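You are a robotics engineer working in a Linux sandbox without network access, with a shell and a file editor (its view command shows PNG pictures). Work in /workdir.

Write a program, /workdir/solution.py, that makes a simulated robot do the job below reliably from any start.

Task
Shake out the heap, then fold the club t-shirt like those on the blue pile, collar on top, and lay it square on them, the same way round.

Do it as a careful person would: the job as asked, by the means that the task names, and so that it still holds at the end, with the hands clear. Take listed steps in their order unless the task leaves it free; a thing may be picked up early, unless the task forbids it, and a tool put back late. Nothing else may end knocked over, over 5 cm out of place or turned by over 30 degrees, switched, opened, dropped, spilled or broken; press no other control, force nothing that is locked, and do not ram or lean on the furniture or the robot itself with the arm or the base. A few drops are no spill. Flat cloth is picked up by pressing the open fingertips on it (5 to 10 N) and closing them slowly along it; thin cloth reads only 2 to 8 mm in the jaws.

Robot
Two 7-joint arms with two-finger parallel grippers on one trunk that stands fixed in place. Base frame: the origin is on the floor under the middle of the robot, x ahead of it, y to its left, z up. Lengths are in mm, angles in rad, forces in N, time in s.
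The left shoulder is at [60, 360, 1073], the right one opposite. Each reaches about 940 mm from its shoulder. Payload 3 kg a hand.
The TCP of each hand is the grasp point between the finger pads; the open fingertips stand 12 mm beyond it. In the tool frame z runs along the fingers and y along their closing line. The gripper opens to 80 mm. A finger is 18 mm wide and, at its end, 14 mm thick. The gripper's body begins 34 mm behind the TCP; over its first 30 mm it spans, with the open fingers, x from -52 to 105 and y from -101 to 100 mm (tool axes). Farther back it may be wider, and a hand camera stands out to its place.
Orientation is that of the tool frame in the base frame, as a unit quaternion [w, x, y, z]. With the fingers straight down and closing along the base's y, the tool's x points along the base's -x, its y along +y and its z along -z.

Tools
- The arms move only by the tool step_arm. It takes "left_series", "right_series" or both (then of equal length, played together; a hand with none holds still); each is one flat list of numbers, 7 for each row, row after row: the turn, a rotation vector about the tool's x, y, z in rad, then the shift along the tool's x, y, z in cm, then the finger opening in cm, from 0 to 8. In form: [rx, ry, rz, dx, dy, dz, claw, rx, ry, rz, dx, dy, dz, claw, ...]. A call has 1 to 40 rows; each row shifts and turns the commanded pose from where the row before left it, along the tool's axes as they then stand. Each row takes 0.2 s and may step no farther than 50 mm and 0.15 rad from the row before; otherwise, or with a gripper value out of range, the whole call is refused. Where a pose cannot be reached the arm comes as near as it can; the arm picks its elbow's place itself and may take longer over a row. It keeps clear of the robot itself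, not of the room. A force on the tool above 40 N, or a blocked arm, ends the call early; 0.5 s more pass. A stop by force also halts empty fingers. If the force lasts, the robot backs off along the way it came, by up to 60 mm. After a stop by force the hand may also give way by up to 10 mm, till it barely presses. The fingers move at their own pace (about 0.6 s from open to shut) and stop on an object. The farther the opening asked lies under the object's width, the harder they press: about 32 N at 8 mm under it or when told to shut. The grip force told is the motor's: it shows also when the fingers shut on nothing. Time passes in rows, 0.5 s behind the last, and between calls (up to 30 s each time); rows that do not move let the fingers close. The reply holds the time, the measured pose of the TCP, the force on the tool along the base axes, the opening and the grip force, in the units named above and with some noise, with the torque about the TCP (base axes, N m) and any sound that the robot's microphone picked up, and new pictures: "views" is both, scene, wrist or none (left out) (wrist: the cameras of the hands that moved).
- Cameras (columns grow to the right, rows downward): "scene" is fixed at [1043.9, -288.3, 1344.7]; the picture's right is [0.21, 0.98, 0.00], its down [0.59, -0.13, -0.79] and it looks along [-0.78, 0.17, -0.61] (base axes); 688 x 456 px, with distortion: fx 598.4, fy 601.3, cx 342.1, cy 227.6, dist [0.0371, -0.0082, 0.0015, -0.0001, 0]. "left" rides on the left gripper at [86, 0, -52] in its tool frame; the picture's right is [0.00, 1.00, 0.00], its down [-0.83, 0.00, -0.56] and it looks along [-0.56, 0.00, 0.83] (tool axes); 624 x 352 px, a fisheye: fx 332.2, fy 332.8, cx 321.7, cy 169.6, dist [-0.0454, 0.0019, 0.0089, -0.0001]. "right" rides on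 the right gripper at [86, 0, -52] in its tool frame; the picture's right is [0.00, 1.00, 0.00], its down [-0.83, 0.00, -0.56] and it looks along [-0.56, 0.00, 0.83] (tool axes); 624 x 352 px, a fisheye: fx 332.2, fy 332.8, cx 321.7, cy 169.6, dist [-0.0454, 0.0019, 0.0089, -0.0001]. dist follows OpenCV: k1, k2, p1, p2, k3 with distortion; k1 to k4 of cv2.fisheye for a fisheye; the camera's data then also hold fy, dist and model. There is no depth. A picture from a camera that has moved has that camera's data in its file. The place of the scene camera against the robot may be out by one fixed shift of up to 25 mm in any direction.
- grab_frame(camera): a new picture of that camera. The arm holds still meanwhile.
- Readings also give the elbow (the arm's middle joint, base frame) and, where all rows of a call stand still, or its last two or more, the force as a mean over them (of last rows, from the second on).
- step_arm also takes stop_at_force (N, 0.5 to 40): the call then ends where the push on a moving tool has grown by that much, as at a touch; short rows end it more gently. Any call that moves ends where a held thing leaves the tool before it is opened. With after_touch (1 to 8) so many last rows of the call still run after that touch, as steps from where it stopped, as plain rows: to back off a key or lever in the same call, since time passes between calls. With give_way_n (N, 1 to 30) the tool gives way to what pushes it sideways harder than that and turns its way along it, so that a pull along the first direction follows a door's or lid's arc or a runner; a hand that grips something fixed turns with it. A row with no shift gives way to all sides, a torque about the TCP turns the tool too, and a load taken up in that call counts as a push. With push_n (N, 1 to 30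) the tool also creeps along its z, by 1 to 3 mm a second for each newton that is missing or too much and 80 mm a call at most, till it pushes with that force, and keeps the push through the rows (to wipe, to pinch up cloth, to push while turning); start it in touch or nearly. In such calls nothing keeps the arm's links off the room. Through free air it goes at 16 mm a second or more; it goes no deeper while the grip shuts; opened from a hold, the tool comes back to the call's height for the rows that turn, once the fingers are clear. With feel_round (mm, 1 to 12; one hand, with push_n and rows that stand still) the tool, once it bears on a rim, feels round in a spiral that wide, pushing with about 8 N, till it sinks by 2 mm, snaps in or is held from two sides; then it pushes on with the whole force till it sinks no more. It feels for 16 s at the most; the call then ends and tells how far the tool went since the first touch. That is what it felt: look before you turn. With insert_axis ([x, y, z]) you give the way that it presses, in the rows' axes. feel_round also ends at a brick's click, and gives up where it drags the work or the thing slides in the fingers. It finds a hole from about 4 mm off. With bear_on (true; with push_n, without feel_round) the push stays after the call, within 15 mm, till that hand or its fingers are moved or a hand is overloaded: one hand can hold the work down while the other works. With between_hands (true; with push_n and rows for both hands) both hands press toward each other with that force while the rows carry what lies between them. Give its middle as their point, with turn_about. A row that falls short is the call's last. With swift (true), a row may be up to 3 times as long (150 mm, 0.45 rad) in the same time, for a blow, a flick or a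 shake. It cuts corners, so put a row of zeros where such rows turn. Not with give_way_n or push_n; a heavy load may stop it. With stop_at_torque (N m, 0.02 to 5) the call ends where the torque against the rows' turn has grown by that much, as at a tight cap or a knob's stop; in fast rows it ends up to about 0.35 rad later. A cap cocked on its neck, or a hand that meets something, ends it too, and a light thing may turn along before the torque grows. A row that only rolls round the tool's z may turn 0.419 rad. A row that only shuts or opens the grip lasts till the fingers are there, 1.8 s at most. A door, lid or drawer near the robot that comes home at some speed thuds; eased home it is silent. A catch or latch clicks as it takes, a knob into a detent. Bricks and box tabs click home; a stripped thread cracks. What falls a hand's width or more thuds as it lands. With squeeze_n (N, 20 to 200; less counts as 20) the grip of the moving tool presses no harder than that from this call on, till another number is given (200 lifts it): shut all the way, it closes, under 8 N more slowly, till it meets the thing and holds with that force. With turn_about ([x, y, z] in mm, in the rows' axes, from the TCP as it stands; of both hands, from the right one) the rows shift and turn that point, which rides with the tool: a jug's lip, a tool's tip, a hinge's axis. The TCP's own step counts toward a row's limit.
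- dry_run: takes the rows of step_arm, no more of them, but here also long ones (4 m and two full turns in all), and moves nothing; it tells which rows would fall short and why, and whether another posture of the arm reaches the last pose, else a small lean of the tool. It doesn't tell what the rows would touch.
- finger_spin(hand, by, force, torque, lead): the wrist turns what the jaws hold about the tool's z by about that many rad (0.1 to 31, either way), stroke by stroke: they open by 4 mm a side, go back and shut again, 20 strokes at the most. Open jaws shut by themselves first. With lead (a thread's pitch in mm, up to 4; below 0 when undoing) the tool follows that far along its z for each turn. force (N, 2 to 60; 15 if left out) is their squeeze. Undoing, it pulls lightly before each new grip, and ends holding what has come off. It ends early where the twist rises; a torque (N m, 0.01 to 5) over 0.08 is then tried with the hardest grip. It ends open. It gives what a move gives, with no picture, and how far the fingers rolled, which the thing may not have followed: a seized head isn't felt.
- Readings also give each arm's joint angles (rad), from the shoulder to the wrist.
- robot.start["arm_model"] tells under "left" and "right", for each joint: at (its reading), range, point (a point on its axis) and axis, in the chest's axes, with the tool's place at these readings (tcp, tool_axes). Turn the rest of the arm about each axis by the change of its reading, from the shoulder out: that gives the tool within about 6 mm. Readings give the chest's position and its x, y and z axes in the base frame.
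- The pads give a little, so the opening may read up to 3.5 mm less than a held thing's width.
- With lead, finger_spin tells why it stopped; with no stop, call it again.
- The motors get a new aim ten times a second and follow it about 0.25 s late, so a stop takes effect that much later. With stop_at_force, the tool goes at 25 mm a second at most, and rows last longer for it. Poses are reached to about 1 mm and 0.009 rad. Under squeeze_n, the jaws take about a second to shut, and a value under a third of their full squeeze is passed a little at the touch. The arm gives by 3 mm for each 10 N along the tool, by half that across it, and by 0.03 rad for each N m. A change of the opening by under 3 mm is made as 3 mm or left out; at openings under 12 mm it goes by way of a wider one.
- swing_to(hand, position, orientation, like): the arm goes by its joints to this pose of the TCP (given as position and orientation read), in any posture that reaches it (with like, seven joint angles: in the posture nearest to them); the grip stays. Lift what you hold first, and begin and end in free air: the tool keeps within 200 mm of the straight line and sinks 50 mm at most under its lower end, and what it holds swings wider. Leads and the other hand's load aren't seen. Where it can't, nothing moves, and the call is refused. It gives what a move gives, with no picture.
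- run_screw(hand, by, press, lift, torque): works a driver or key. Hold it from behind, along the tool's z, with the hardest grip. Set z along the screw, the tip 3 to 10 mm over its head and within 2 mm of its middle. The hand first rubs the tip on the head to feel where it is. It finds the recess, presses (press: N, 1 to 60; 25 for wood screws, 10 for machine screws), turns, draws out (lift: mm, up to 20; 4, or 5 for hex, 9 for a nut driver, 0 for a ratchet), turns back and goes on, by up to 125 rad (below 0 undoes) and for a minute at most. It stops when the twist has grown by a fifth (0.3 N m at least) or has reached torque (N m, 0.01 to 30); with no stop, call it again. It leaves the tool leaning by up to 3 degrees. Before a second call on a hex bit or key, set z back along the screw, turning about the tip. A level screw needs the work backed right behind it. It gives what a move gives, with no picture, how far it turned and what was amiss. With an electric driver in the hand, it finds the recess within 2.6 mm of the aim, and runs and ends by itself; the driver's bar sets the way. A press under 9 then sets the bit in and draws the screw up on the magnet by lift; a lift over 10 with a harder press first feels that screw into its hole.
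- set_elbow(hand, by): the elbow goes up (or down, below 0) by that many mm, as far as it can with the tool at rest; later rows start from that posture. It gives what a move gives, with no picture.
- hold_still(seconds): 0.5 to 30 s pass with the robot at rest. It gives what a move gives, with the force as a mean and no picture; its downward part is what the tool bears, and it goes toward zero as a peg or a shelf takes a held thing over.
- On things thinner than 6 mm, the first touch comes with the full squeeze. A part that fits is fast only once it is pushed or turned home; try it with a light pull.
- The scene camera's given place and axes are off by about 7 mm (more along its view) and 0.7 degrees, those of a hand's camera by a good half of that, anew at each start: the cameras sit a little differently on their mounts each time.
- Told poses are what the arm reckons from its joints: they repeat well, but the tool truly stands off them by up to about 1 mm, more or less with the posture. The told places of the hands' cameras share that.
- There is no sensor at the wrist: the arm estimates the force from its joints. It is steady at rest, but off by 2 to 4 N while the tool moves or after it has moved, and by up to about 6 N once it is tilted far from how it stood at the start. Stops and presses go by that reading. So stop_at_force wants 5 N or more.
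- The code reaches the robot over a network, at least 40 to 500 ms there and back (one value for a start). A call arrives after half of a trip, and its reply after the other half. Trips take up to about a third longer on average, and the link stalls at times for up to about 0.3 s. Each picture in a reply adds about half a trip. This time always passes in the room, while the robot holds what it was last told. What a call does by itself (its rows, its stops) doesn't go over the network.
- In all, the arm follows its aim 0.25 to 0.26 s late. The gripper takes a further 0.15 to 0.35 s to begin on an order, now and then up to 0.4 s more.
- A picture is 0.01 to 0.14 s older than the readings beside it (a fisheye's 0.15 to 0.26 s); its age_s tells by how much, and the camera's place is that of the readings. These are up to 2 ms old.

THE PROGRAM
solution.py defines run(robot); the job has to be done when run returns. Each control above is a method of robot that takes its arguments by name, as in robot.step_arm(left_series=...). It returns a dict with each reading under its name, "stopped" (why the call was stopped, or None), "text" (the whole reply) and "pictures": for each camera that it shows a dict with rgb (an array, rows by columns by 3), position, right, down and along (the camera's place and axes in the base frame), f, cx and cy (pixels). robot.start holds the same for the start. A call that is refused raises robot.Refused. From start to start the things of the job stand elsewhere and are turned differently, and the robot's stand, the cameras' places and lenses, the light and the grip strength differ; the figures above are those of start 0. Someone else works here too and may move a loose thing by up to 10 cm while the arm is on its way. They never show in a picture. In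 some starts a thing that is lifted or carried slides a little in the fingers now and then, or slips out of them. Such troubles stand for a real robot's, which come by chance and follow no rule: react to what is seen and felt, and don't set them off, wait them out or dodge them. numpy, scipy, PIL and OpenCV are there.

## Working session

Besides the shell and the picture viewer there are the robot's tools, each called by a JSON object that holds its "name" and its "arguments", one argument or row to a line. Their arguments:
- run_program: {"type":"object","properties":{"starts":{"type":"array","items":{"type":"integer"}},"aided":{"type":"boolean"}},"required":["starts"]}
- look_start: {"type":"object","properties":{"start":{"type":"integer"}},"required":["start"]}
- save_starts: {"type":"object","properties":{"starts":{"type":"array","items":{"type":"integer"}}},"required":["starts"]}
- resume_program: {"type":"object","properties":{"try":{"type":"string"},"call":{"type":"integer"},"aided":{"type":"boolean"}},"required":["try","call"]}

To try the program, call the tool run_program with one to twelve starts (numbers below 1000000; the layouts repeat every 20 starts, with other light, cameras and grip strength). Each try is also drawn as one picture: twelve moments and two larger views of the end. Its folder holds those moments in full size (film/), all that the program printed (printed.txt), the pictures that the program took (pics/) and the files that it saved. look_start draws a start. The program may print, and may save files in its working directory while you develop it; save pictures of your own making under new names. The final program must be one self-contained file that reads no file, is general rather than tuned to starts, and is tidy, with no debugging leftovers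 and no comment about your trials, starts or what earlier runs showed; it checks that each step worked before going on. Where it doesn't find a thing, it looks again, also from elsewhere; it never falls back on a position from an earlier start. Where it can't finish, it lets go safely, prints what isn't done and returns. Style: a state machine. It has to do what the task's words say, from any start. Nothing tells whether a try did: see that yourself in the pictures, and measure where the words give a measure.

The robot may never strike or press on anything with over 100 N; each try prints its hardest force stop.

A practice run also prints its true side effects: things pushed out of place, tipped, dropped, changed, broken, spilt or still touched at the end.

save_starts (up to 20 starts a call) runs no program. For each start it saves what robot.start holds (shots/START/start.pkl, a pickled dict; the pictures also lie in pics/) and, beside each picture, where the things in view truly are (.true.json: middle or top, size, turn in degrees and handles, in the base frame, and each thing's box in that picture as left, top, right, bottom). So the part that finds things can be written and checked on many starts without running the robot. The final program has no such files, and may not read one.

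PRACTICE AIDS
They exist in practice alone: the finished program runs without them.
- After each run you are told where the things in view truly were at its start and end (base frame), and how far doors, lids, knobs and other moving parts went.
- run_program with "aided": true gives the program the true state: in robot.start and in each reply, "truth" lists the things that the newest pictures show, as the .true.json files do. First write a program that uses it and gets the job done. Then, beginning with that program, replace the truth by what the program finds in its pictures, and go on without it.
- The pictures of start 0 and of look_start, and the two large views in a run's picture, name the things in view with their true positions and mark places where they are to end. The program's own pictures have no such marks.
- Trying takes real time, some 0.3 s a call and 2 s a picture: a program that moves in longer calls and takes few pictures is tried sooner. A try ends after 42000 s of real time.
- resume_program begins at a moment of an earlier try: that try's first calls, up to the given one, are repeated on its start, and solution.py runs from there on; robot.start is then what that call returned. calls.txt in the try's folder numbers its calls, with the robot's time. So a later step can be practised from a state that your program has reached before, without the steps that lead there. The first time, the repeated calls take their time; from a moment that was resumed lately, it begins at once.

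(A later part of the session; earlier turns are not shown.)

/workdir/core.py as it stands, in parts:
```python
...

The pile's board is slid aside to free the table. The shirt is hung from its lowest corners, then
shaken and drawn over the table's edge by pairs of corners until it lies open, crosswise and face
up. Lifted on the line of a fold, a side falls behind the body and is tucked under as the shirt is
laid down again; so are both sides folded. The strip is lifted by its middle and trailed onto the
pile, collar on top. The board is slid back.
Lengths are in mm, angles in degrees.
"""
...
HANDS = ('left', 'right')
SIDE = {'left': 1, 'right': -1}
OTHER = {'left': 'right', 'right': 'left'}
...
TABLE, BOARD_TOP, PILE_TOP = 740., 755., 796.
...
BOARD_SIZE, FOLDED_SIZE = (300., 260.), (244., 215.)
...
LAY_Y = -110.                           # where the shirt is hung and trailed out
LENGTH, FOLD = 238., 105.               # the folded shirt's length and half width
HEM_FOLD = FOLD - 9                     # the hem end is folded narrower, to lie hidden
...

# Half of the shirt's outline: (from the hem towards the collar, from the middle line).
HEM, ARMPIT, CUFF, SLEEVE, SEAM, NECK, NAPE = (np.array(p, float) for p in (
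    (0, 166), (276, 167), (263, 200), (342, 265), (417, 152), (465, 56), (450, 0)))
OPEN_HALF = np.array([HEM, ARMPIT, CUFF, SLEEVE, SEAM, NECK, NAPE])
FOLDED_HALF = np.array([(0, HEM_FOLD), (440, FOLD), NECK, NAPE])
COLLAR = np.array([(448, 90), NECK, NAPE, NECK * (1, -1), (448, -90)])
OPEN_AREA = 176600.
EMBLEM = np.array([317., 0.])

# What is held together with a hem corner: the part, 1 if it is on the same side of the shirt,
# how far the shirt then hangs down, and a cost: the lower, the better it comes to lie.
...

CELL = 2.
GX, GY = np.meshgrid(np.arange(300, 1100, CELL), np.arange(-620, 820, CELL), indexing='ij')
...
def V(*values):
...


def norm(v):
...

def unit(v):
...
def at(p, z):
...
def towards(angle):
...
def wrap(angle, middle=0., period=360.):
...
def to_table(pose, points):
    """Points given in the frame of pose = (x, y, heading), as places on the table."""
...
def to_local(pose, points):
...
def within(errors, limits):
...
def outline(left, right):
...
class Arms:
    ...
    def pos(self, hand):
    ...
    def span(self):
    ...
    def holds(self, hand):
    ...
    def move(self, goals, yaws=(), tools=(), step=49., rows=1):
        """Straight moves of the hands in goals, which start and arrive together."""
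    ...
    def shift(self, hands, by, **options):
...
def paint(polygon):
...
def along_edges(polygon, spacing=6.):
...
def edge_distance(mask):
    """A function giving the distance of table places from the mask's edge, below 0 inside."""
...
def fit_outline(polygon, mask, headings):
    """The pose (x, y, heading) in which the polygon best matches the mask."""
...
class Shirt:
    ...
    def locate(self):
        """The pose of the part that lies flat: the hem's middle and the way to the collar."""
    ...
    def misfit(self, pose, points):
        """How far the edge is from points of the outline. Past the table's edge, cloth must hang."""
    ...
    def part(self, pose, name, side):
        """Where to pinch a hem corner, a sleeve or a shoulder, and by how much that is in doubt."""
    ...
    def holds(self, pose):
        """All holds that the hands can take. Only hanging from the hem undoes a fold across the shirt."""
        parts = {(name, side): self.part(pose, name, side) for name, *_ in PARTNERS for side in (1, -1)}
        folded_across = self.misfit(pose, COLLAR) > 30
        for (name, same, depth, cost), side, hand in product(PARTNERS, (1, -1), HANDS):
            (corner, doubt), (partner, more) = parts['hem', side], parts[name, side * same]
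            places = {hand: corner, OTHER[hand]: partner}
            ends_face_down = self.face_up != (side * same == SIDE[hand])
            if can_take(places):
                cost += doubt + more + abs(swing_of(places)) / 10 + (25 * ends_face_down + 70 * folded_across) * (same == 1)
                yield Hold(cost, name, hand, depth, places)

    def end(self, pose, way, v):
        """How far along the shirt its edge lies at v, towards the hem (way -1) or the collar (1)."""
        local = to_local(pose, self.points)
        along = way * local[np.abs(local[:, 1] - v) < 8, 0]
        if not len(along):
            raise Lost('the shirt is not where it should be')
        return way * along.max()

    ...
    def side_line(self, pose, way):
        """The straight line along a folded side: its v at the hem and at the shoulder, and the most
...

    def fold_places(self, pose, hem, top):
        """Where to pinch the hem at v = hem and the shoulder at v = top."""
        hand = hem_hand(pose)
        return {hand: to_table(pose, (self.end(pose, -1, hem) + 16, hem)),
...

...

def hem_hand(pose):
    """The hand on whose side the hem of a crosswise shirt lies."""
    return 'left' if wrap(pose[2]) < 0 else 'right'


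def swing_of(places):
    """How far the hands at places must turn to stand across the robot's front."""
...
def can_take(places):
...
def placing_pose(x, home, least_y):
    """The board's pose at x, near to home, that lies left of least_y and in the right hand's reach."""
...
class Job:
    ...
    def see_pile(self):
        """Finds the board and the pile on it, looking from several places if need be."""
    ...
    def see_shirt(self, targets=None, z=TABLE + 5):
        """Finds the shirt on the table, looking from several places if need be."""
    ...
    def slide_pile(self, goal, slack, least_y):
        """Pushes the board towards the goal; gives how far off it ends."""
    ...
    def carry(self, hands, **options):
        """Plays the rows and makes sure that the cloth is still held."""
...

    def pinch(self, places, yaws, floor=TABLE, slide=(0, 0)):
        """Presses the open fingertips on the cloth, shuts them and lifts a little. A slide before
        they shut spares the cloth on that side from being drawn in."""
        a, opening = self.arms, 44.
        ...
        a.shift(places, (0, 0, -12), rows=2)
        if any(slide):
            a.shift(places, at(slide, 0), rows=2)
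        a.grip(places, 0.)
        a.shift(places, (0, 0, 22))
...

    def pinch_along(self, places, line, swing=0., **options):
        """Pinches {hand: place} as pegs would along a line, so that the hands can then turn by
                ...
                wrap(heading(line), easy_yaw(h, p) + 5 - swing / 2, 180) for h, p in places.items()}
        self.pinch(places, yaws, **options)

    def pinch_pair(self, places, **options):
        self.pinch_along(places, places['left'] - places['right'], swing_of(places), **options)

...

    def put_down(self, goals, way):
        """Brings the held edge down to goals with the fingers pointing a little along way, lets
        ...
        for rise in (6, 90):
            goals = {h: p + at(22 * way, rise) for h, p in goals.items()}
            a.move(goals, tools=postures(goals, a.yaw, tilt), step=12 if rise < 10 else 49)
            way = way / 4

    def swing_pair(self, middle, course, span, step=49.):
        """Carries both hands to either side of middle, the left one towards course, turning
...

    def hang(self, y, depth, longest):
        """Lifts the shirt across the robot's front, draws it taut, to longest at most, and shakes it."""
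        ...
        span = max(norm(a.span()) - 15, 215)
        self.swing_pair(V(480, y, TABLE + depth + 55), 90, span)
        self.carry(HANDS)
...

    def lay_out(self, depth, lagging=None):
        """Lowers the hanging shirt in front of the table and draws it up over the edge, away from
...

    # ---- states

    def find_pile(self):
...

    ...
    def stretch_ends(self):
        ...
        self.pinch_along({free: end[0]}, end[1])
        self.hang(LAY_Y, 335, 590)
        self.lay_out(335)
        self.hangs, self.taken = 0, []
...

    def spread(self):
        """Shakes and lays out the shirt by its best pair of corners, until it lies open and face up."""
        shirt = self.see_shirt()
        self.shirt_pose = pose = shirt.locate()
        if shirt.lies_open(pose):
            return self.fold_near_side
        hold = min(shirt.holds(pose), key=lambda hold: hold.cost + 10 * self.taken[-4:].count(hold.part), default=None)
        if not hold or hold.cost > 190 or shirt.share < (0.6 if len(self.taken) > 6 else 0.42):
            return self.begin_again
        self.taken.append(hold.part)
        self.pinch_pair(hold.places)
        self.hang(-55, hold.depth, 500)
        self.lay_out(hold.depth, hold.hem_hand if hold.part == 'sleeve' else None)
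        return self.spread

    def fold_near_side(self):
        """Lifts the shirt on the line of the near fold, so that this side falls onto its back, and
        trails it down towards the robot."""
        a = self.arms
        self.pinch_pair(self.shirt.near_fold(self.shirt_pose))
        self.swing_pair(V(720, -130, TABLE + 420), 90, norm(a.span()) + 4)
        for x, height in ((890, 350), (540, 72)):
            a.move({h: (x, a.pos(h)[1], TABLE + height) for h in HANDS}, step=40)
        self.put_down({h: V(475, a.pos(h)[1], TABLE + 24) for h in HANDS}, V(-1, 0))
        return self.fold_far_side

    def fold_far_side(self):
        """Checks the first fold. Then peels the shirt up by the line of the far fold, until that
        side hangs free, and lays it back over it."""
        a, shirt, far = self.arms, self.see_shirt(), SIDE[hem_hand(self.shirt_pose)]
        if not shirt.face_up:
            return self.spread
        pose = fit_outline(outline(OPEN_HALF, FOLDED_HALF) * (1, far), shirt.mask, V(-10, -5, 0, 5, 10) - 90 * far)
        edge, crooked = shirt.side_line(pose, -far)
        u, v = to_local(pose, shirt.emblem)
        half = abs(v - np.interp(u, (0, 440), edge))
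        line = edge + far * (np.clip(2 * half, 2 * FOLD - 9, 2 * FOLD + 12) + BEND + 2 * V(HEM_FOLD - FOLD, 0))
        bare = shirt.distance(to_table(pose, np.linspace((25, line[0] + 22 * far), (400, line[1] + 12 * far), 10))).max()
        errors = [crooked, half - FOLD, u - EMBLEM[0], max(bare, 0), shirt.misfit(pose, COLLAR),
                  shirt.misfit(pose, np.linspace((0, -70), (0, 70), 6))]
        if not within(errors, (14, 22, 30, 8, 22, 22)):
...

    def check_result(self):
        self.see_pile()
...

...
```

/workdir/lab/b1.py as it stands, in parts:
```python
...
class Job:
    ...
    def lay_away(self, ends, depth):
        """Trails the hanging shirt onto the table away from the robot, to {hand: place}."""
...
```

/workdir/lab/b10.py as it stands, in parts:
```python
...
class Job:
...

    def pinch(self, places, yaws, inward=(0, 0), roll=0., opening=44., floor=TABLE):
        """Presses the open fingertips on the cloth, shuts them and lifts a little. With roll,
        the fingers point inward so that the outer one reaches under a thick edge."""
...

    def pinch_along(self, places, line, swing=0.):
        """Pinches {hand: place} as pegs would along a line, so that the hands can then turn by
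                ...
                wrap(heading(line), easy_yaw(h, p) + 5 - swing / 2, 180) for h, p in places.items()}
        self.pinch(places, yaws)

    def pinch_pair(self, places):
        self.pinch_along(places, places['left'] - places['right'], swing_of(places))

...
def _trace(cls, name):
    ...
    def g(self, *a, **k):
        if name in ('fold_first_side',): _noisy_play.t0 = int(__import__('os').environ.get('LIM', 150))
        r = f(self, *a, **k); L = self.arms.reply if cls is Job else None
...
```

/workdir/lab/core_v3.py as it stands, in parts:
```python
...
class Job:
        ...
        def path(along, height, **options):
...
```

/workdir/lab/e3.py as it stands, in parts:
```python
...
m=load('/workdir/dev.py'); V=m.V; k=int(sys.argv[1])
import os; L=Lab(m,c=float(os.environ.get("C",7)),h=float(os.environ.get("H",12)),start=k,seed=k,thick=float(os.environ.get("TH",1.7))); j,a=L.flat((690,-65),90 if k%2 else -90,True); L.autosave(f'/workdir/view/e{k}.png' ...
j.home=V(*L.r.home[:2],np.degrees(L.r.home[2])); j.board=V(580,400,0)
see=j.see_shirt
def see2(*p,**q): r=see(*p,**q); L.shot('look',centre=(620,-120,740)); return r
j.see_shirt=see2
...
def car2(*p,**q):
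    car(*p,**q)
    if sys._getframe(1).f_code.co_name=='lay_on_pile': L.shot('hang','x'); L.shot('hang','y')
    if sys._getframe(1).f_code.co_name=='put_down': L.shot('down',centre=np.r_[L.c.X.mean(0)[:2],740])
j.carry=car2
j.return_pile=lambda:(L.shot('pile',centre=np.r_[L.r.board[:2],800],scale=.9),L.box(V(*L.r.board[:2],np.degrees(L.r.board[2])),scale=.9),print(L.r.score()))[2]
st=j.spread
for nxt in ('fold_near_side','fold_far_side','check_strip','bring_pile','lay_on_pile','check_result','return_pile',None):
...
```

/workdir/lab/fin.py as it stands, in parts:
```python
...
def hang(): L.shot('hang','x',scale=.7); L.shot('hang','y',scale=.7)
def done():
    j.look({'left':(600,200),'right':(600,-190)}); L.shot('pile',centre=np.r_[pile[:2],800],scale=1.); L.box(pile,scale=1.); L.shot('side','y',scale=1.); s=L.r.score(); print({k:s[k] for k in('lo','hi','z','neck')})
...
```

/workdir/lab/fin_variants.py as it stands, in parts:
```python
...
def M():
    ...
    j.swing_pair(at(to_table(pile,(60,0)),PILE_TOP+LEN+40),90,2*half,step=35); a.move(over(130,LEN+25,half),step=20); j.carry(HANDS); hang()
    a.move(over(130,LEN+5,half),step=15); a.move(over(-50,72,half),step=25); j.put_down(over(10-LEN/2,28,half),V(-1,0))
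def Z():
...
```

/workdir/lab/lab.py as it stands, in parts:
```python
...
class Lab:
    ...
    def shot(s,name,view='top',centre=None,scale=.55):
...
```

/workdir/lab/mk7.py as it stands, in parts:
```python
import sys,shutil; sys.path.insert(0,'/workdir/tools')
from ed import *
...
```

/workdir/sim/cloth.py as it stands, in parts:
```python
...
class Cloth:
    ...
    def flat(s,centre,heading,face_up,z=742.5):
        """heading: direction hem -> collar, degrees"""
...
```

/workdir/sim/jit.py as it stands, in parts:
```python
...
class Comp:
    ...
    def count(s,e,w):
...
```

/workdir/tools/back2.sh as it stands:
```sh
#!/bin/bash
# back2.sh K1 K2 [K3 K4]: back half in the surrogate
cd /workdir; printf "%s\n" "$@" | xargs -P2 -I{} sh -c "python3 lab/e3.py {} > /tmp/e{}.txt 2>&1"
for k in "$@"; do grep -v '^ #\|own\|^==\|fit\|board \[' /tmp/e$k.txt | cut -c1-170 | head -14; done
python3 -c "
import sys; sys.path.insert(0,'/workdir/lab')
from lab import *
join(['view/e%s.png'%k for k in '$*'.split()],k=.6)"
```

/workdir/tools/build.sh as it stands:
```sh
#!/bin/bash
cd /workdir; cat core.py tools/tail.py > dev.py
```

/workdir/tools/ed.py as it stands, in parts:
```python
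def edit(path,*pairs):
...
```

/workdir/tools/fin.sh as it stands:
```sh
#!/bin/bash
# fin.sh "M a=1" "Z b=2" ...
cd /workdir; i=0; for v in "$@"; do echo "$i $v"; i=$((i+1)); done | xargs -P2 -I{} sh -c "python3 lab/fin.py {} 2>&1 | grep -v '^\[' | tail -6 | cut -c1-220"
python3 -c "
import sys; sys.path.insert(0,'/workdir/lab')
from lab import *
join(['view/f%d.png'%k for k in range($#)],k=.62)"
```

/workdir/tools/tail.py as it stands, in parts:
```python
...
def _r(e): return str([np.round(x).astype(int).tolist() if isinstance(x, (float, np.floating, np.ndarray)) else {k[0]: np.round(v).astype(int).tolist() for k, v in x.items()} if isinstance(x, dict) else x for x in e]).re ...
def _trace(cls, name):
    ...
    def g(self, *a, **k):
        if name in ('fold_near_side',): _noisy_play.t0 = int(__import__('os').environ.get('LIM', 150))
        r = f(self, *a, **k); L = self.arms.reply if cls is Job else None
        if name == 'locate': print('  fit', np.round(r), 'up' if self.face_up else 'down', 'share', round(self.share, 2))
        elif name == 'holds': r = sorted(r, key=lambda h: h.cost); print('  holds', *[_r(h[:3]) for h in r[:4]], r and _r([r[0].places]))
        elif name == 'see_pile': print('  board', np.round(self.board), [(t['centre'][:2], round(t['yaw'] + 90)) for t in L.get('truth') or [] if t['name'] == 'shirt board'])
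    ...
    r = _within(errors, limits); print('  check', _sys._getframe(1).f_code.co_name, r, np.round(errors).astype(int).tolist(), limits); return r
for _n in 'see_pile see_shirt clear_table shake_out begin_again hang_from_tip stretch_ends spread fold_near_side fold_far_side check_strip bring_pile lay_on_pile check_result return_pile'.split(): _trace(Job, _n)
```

View /workdir/view/a.png

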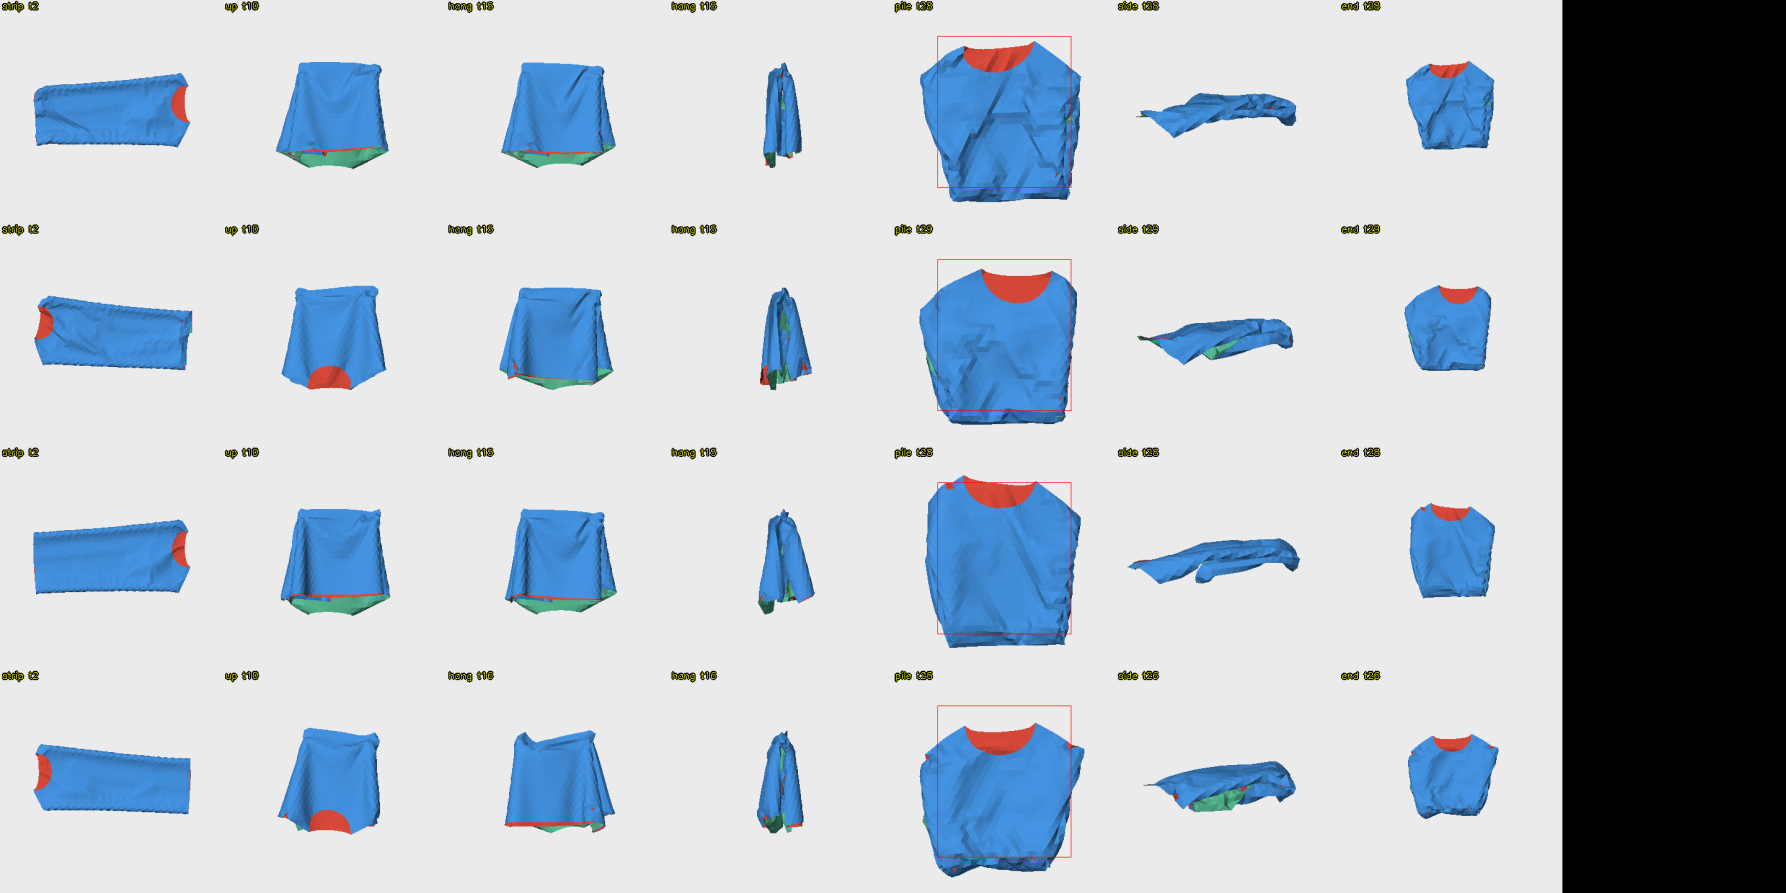

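```bash
cd /workdir && sed -i 's/over(10-LEN\/2,28,half)/over(22-LEN\/2,34,half)/; s/over(-50,72,half)/over(-40,76,half)/' lab/fin_variants.py && sed -i "s/^def done():/def done():\n    L.r.say=lambda *k:0/" lab/fin.py && time tools/fin.sh "M top=103 hem=98 half=75" "M far=-1 top=103 hem=98 half=75" "M top=103 hem=98 half=62" "M far=-1 top=103 hem=98 half=62" "M top=103 hem=98 half=50" "M far=-1 top=103 hem=98 half=50"
```

```text
0 M ['top=103', 'hem=98', 'half=75'] width [200, 190, 192, 196, 206] {'lo': [-55.0, -5.0], 'hi': [-69.0, 43.0], 'z': [-54.0, 32.0], 'neck': [41.0, 49.0]}
1 M ['far=-1', 'top=103', 'hem=98', 'half=75'] width [208, 197, 200, 203, 210]    !! arms close call 3 t=9.3 row 7 11
{'lo': [-48.0, -30.0], 'hi': [-75.0, 40.0], 'z': [-50.0, 29.0], 'neck': [36.0, -47.0]}
2 M ['top=103', 'hem=98', 'half=62'] width [200, 190, 192, 196, 206] {'lo': [-13.0, -13.0], 'hi': [22.0, 13.0], 'z': [-37.0, 37.0], 'neck': [139.0, 12.0]}
3 M ['far=-1', 'top=103', 'hem=98', 'half=62'] width [208, 197, 200, 203, 210]    !! arms close call 3 t=9.5 row 8 14
   !! arms close call 4 t=12.8 row 11 12
   !! arms close call 5 t=15.5 row 0 9
{'lo': [-21.0, -2.0], 'hi': [-11.0, 52.0], 'z': [-54.0, 40.0], 'neck': [99.0, -18.0]}
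    exec(open('/workdir/lab/fin_variants.py').read()); globals()[var](); done()
                                                       ~~~~~~~~~~~~~~^^
  File "<string>", line 5, in M
  File "/workdir/core.py", line 779, in carry
    raise Lost('a hand was stopped')
sol.Lost: a hand was stopped
5 M ['far=-1', 'top=103', 'hem=98', 'half=50'] width [208, 197, 200, 203, 210]    !! arms close call 2 t=4.8 row 11 7
   !! arms close call 3 t=8.1 row 0 1
   !! arms close call 4 t=10.8 row 0 -1
   !! arms close call 5 t=15.8 row 0 -2
{'lo': [-44.0, -13.0], 'hi': [-67.0, 17.0], 'z': [-40.0, 37.0], 'neck': [51.0, -42.0]}
real	2m48.238s
user	5m7.124s
sys	0m1.261s
```

View /workdir/view/a.png

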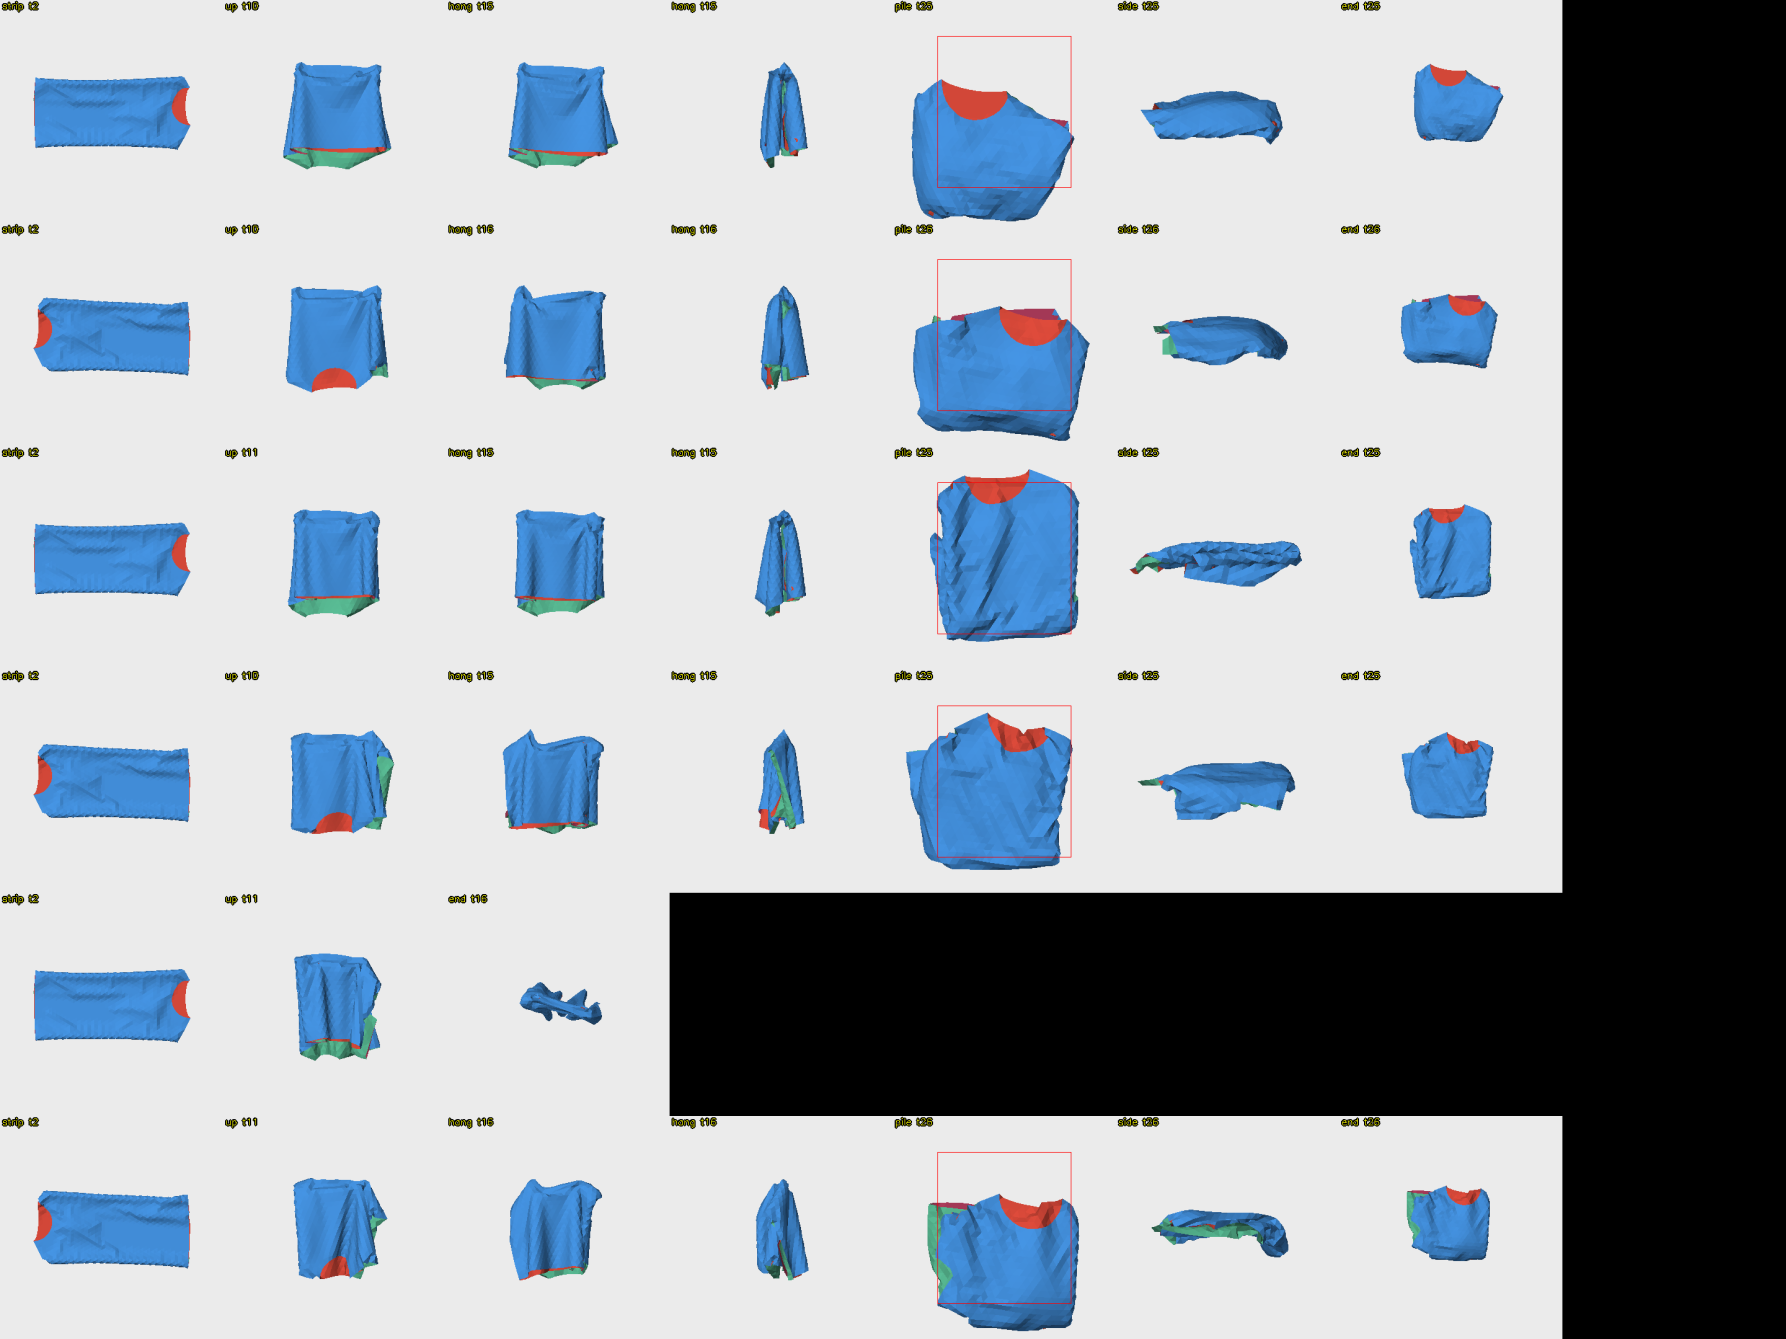

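```bash
cd /workdir && cp core.py lab/core_v7.py
cat > lab/mk8.py <<'EOF'
import sys,shutil; sys.path.insert(0,'/workdir/tools')
from ed import *
shutil.copy('/workdir/lab/core_v7.py','/workdir/core.py'); P='/workdir/core.py'
s=open(P).read()
edit(P,s[s.index("The pile's board is slid"):s.index('Lengths are in mm')],'''The pile's board is slid aside to free the table. The shirt is hung from its lowest corners, then
shaken and laid out by pairs of corners until it lies open, crosswise and face up. Lifted on the
line of one side fold, it folds there by its own weight and is laid face down. The other side is
folded over, then the hem onto the shoulders. Taken by the shoulders, through all layers, it is
turned over onto the pile, collar on top. The board is slid back.
''',
s[s.index('LENGTH, FOLD ='):s.index('# Half of the')],'''FOLD = 105.                             # from the shirt's middle line to a side fold
HEM_FOLD = FOLD - 7                     # the hem end is folded narrower, to lie hidden
HEM_PLACE = 442.                        # how far up the shirt the hem is laid
BEND = 8.                               # a fold comes to lie this far short of the pinched line

''',
s[s.index('# What is held together'):s.index('CELL = 2.')],'''# What is held together with a hem corner: the part, 1 if it is on the same side of the shirt, how
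# far the shirt then hangs down, and costs of laying it away from the robot and towards it.
PARTNERS = (('sleeve', 1, 480, (0, 35)), ('shoulder', 1, 400, (45, 15)), ('hem', -1, 445, (45, 200)))
Hold = namedtuple('Hold', 'cost part away hem_hand depth places')

''',
s[s.index('        for (name, same, depth, cost), side'):s.index('    def end(self, pose')],'''        for (name, same, depth, costs), side, hand in product(PARTNERS, (1, -1), HANDS):
            (corner, doubt), (partner, more) = parts['hem', side], parts[name, side * same]
            places = {hand: corner, OTHER[hand]: partner}
            for away, cost in zip((True, False), costs if can_take(places) else ()):
                ends_face_down = self.face_up ^ (side * same == SIDE[hand]) ^ (not away)
                cost += doubt + more + abs(swing_of(places)) / 10 + (35 * ends_face_down + 70 * folded_across) * (same == 1)
                yield Hold(cost, name, away, hand, depth, places)

''',
s[s.index('    def fold_places'):s.index('def hem_hand')],'''    def first_fold(self, pose):
        """Where to pinch the hem and the shoulder, on the line of the far side's fold."""
        hand = hem_hand(pose)
        hem, top = SIDE[hand] * (V(HEM_FOLD, FOLD) + BEND)
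        return {hand: to_table(pose, (self.end(pose, -1, hem) + 14, hem)),
                OTHER[hand]: to_table(pose, (self.end(pose, 1, top) - 20, top))}

    def lies_open(self, pose):
        """Whether the shirt lies face up and crosswise, with its hem, collar and far side flat."""
        if not self.face_up:
            return False
        parts = (np.linspace((45, HEM[1]), (230, HEM[1]), 8), np.linspace((0, HEM[1] - 40), (0, -80), 8),
                 COLLAR, np.array([SEAM, (398, 180)]))
        errors = [self.misfit(pose, part * (1, SIDE[hem_hand(pose)])) for part in parts]
        errors += [norm(to_local(pose, self.emblem) - EMBLEM), wrap(pose[2], 90, 180) - 90]
        return within(errors, (22, 22, 20, 22, 45, 40)) and can_take(self.first_fold(pose))


''')
edit(P,'''    def put_down(self, goals, way):''','''    def put_down(self, goals, way, stroke=22.):''','goals = {h: p + at(22 * way, rise)','goals = {h: p + at(stroke * way, rise)','            way = way / 4\n','            stroke = 5\n',
'    def lay_out(self, depth, lagging=None):','    def lay_away(self, depth, lagging=None):','self.lay_out(335)','self.lay_away(335)',
'''    # ---- states
''','''    def lay_back(self, depth):
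        """Trails the hanging shirt onto the table from far out, towards the robot."""
        a = self.arms
        for x, height in ((895, depth + 5), (535, 75)):
            a.move({h: (x, a.pos(h)[1], TABLE + height) for h in HANDS}, step=40)
        self.put_down({h: V(470, a.pos(h)[1], TABLE + 24) for h in HANDS}, V(-1, 0))

    def fold_over(self, ends, height):
        """Carries the held edge over in an arch and puts it down at {hand: place}."""
        a = self.arms
        ways = {h: ends[h] - a.pos(h)[:2] for h in HANDS}
        for left, rise in ((0.86, 0.15), (0.56, 0.39), (0.44, 0.39), (0.14, 0.15)):
            a.move({h: at(ends[h] - left * ways[h], TABLE + 22 + rise * norm(ways[h])) for h in HANDS}, step=32)
        self.put_down({h: at(ends[h], TABLE + height) for h in HANDS}, unit(sum(ways.values())))

    # ---- states
''')
s=open(P).read()
a=s.index('    def spread(self):'); b=s.index('    def check_result')
s=s[:a]+'''    def spread(self):
        """Shakes and lays out the shirt by its best pair of corners, until it lies open and face up.
        The first time it is drawn over the table's edge, if it can be."""
        shirt = self.see_shirt()
        self.shirt_pose = pose = shirt.locate()
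        if shirt.lies_open(pose):
            return self.fold_first_side

        def cost(hold):
            return hold.cost + 10 * self.taken[-4:].count(hold.part) + 40 * (not self.taken and not hold.away)

        hold = min(shirt.holds(pose), key=cost, default=None)
        if not hold or hold.cost > 190 or shirt.share < (0.6 if len(self.taken) > 6 else 0.42):
            return self.begin_again
        self.taken.append(hold.part)
        self.pinch_pair(hold.places)
        if hold.away:
            self.hang(480, -55, hold.depth, 500)
            self.lay_away(hold.depth, hold.hem_hand if hold.part == 'sleeve' else None)
        else:
            self.hang(680, LAY_Y, hold.depth, 500)
            self.lay_back(hold.depth)
        return self.spread

    def fold_first_side(self):
        """Lifts the shirt on the line of a side fold, so that the side falls onto its back, and
        lays it face down."""
        a = self.arms
        self.pinch_pair(self.shirt.first_fold(self.shirt_pose))
        self.swing_pair(V(740, LAY_Y - 5 + 12 * SIDE[hem_hand(self.shirt_pose)], TABLE + 420), 90, norm(a.span()) + 4)
        self.lay_back(350)
        return self.fold_other_side

    def fold_other_side(self):
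        """Checks the first fold, then folds the far side over by its hem corner and its sleeve."""
        shirt, hand = self.see_shirt(), hem_hand(self.shirt_pose)
        far = SIDE[hand]
        pose = fit_outline(outline(OPEN_HALF, FOLDED_HALF) * (1, far), shirt.mask, V(-10, -5, 0, 5, 10) - 90 * far)
        edge, crooked = shirt.side_line(pose, -far)
        parts = (np.linspace((25, HEM[1]), (230, HEM[1]), 8), np.linspace((0, HEM[1] - 25), (0, -70), 8),
                 COLLAR, np.array([SEAM, (375, 215)]))
        errors = [crooked, *(far * edge + (HEM_FOLD, FOLD)), *(shirt.misfit(pose, part * (1, far)) for part in parts)]
        places = {hand: shirt.part(pose, 'hem', far)[0], OTHER[hand]: shirt.part(pose, 'sleeve', far)[0]}
        if not within(errors, (14, 22, 20, 20, 22, 22, 26)) or shirt.face_up or not can_take(places):
            return self.spread
        self.shirt_pose, ends = pose, {}
        for h, p in places.items():
            u, v = to_local(pose, p)
            fold = np.interp(u, (0, 440), edge + 2 * far * V(HEM_FOLD, FOLD))
            ends[h] = to_table(pose, (u, 2 * fold - v + far * 24))
        self.pinch_along(places, towards(pose[2]))
        self.fold_over(ends, 26)
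        return self.fold_hem

    def see_folded(self, half, z):
        """Fits the folded outline to the shirt; gives how far the cloth goes beyond it and falls short of it."""
        shirt, polygon = self.see_shirt(z=z), outline(half, half)
        self.shirt_pose = pose = fit_outline(polygon, shirt.mask, self.shirt_pose[2] + V(-8, 0, 8))
        return edge_distance(paint(to_table(pose, polygon)))(shirt.points).max(), shirt.distance(to_table(pose, along_edges(polygon))).max()

    def pinch_across(self, places, floor):
        """Pinches the strip at {hand: (u, v)}, closing along it."""
        pose = self.shirt_pose
        self.pinch({h: to_table(pose, p) for h, p in places.items()}, dict.fromkeys(HANDS, wrap(pose[2] + 90, 0, 180)), floor)

    def fold_hem(self):
        """Checks the strip, then folds its hem over onto the shoulders."""
        if not within(self.see_folded(FOLDED_HALF, TABLE + 7), (18, 26)):
            return self.spread
        pose = self.shirt_pose
        across = {h: -SIDE[h] * SIDE[hem_hand(pose)] * (HEM_FOLD - 16) for h in HANDS}
        self.pinch_across({h: (self.shirt.end(pose, -1, v) + 12, v) for h, v in across.items()}, TABLE + 2)
        self.fold_over({h: to_table(pose, (HEM_PLACE - 28, v)) for h, v in across.items()}, 32)
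        return self.bring_pile

    def bring_pile(self):
        """Checks the folded shirt, then slides the board to where both hands reach over the pile."""
        if not within(self.see_folded(PACKET_HALF, TABLE + 12), (18, 26)):
            return self.spread
        self.see_pile()
        goal = placing_pose(self.board[0], self.home, self.shirt.points[:, 1].max() + 18)
        self.slide_pile(goal, (40, 20, 12), goal[1] - 12)
        return self.lay_on_pile

    def lay_on_pile(self):
        """Lifts the folded shirt by its shoulders, through all layers, and trails it onto the pile
        from the near edge to the far one, which turns it collar up."""
        a, pose, pile, half = self.arms, self.shirt_pose, self.board, FOLD - 22
        held = np.mean([self.shirt.end(pose, 1, side * half) for side in (1, -1)]) - 18
        self.pinch_across({h: (held, -SIDE[h] * half) for h in HANDS}, TABLE + 4)
        length, edge = held - self.shirt.end(pose, -1, 0), FOLDED_SIZE[0] / 2
        end = (length - (NECK[0] - held)) / 2 - 18

        def over(u, height):
            return {h: at(to_table(pile, (u, SIDE[h] * half)), PILE_TOP + height) for h in HANDS}

        a.shift(HANDS, at(-110 * towards(pose[2]), 150), step=32)
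        a.shift(HANDS, (0, 0, length - 95), step=35)
        self.swing_pair(at(to_table(pile, (-edge + 20, 0)), PILE_TOP + length + 35), pile[2] + 90, 2 * half, step=35)
        self.carry(HANDS)
        a.move(over(-edge - 10, length), step=18)
        a.move(over(end - 55, 85), step=25)
        self.put_down(over(end, 34), towards(pile[2]))
        self.placed = True
        return self.check_result

'''+s[b:]
open(P,'w').write(s)
edit(P,'''    def hang(self, y, depth, longest):''','''    def hang(self, x, y, depth, longest):''','V(480, y, TABLE + depth + 55)','V(x, y, TABLE + depth + 55)','self.hang(LAY_Y, 335, 590)','self.hang(480, LAY_Y, 335, 590)',
'COLLAR = np.array','PACKET_HALF = np.array([(221, 0), (221, FOLD), (440, FOLD), NECK, NAPE])[1:]\nCOLLAR = np.array',
'np.array([(221, 0), (221, FOLD), (440, FOLD), NECK, NAPE])[1:]','np.array([(HEM_PLACE / 2, FOLD), *FOLDED_HALF[1:]])',
'''floor=TABLE, slide=(0, 0)):
        """Presses the open fingertips on the cloth, shuts them and lifts a little. A slide before
        they shut spares the cloth on that side from being drawn in."""''','''floor=TABLE):
        """Presses the open fingertips on the cloth, shuts them and lifts a little."""''',
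'''        if any(slide):
            a.shift(places, at(slide, 0), rows=2)
''','',
'swing=0., **options):','swing=0.):','self.pinch(places, yaws, **options)','self.pinch(places, yaws)','def pinch_pair(self, places, **options):','def pinch_pair(self, places):','swing_of(places), **options)','swing_of(places))')
EOF
python3 lab/mk8.py && python3 - <<'EOF'
import sys; sys.path.insert(0,'/workdir/tools')
from ed import *
edit('/workdir/tools/tail.py',"('fold_near_side',)","('fold_first_side',)","fold_near_side fold_far_side check_strip","fold_first_side fold_other_side fold_hem","_r(h[:3])","_r(h[:4])")
s=open('/workdir/lab/e3.py').read()
s=s[:s.index('st=j.spread')]+'''w=m.within; m.within=lambda e,l:(w(e,l),True)[1]
st=j.spread
while st: st=st()
'''
s=s.replace('"C",7','"C",6').replace("L.shot('hang','x'); L.shot('hang','y')","L.shot('hang','x',scale=.8); L.shot('hang','y',scale=.8)").replace("    if sys._getframe(1).f_code.co_name=='put_down': L.shot('down',centre=np.r_[L.c.X.mean(0)[:2],740])\n","").replace(".png',10)",".png',9)").replace("L.shot('look',centre=(620,-120,740))","L.shot('look',scale=.7)")
open('/workdir/lab/e3.py','w').write(s)
EOF
tools/build.sh; time tools/back2.sh 0 1
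```

```text
  check <lambda> True [6, 5, 9, 8, 9, 0] (22, 22, 20, 22, 45, 40)
  check <lambda> True [4, 14, 10, 4, 16, 7, 2] (14, 22, 20, 20, 22, 22, 26)
   !! pressed hard right t=28.0 12.06541129441473
   !! force stop t=28.1 right
   swing_to left [ 0.59  0.19 -0.03  1.44  0.11  1.68  0.56] 0.03195162656060179
   swing_to right [-0.07 -0.08  0.3   1.76  0.07  1.64  0.23] 0.0013879135716665543
  check <lambda> False [1, 36] (18, 26)
  check <lambda> False [30, 37] (18, 26)
   !! shelf right call 21 t=84.5 row 7
   !! short left call 21 t=87.0 row 19 by 35 mm 0.07 rad at [ 491. -424.  848.] q [ 1.12  1.72 -0.36  0.5   0.07 -0.37  1.51]
   !! hand body hits left t=87.4 [ 494. -411.  831.]
Traceback (most recent call last):
  File "/workdir/lab/e3.py", line 18, in <module>
    while st: st=st()
Traceback (most recent call last):
  File "/workdir/lab/e3.py", line 18, in <module>
    while st: st=st()
                 ~~^^
  File "/workdir/dev.py", line 1138, in g
    r = f(self, *a, **k); L = self.arms.reply if cls is Job else None
  File "/workdir/dev.py", line 1056, in lay_on_pile
    self.pinch_across({h: (held, -SIDE[h] * half) for h in HANDS}, TABLE + 4)
    ~~~~~~~~~~~~~~~~~^^^^^^^^^^^^^^^^^^^^^^^^^^^^^^^^^^^^^^^^^^^^^^^^^^^^^^^^
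real	1m15.939s
user	2m18.488s
sys	0m0.531s
```

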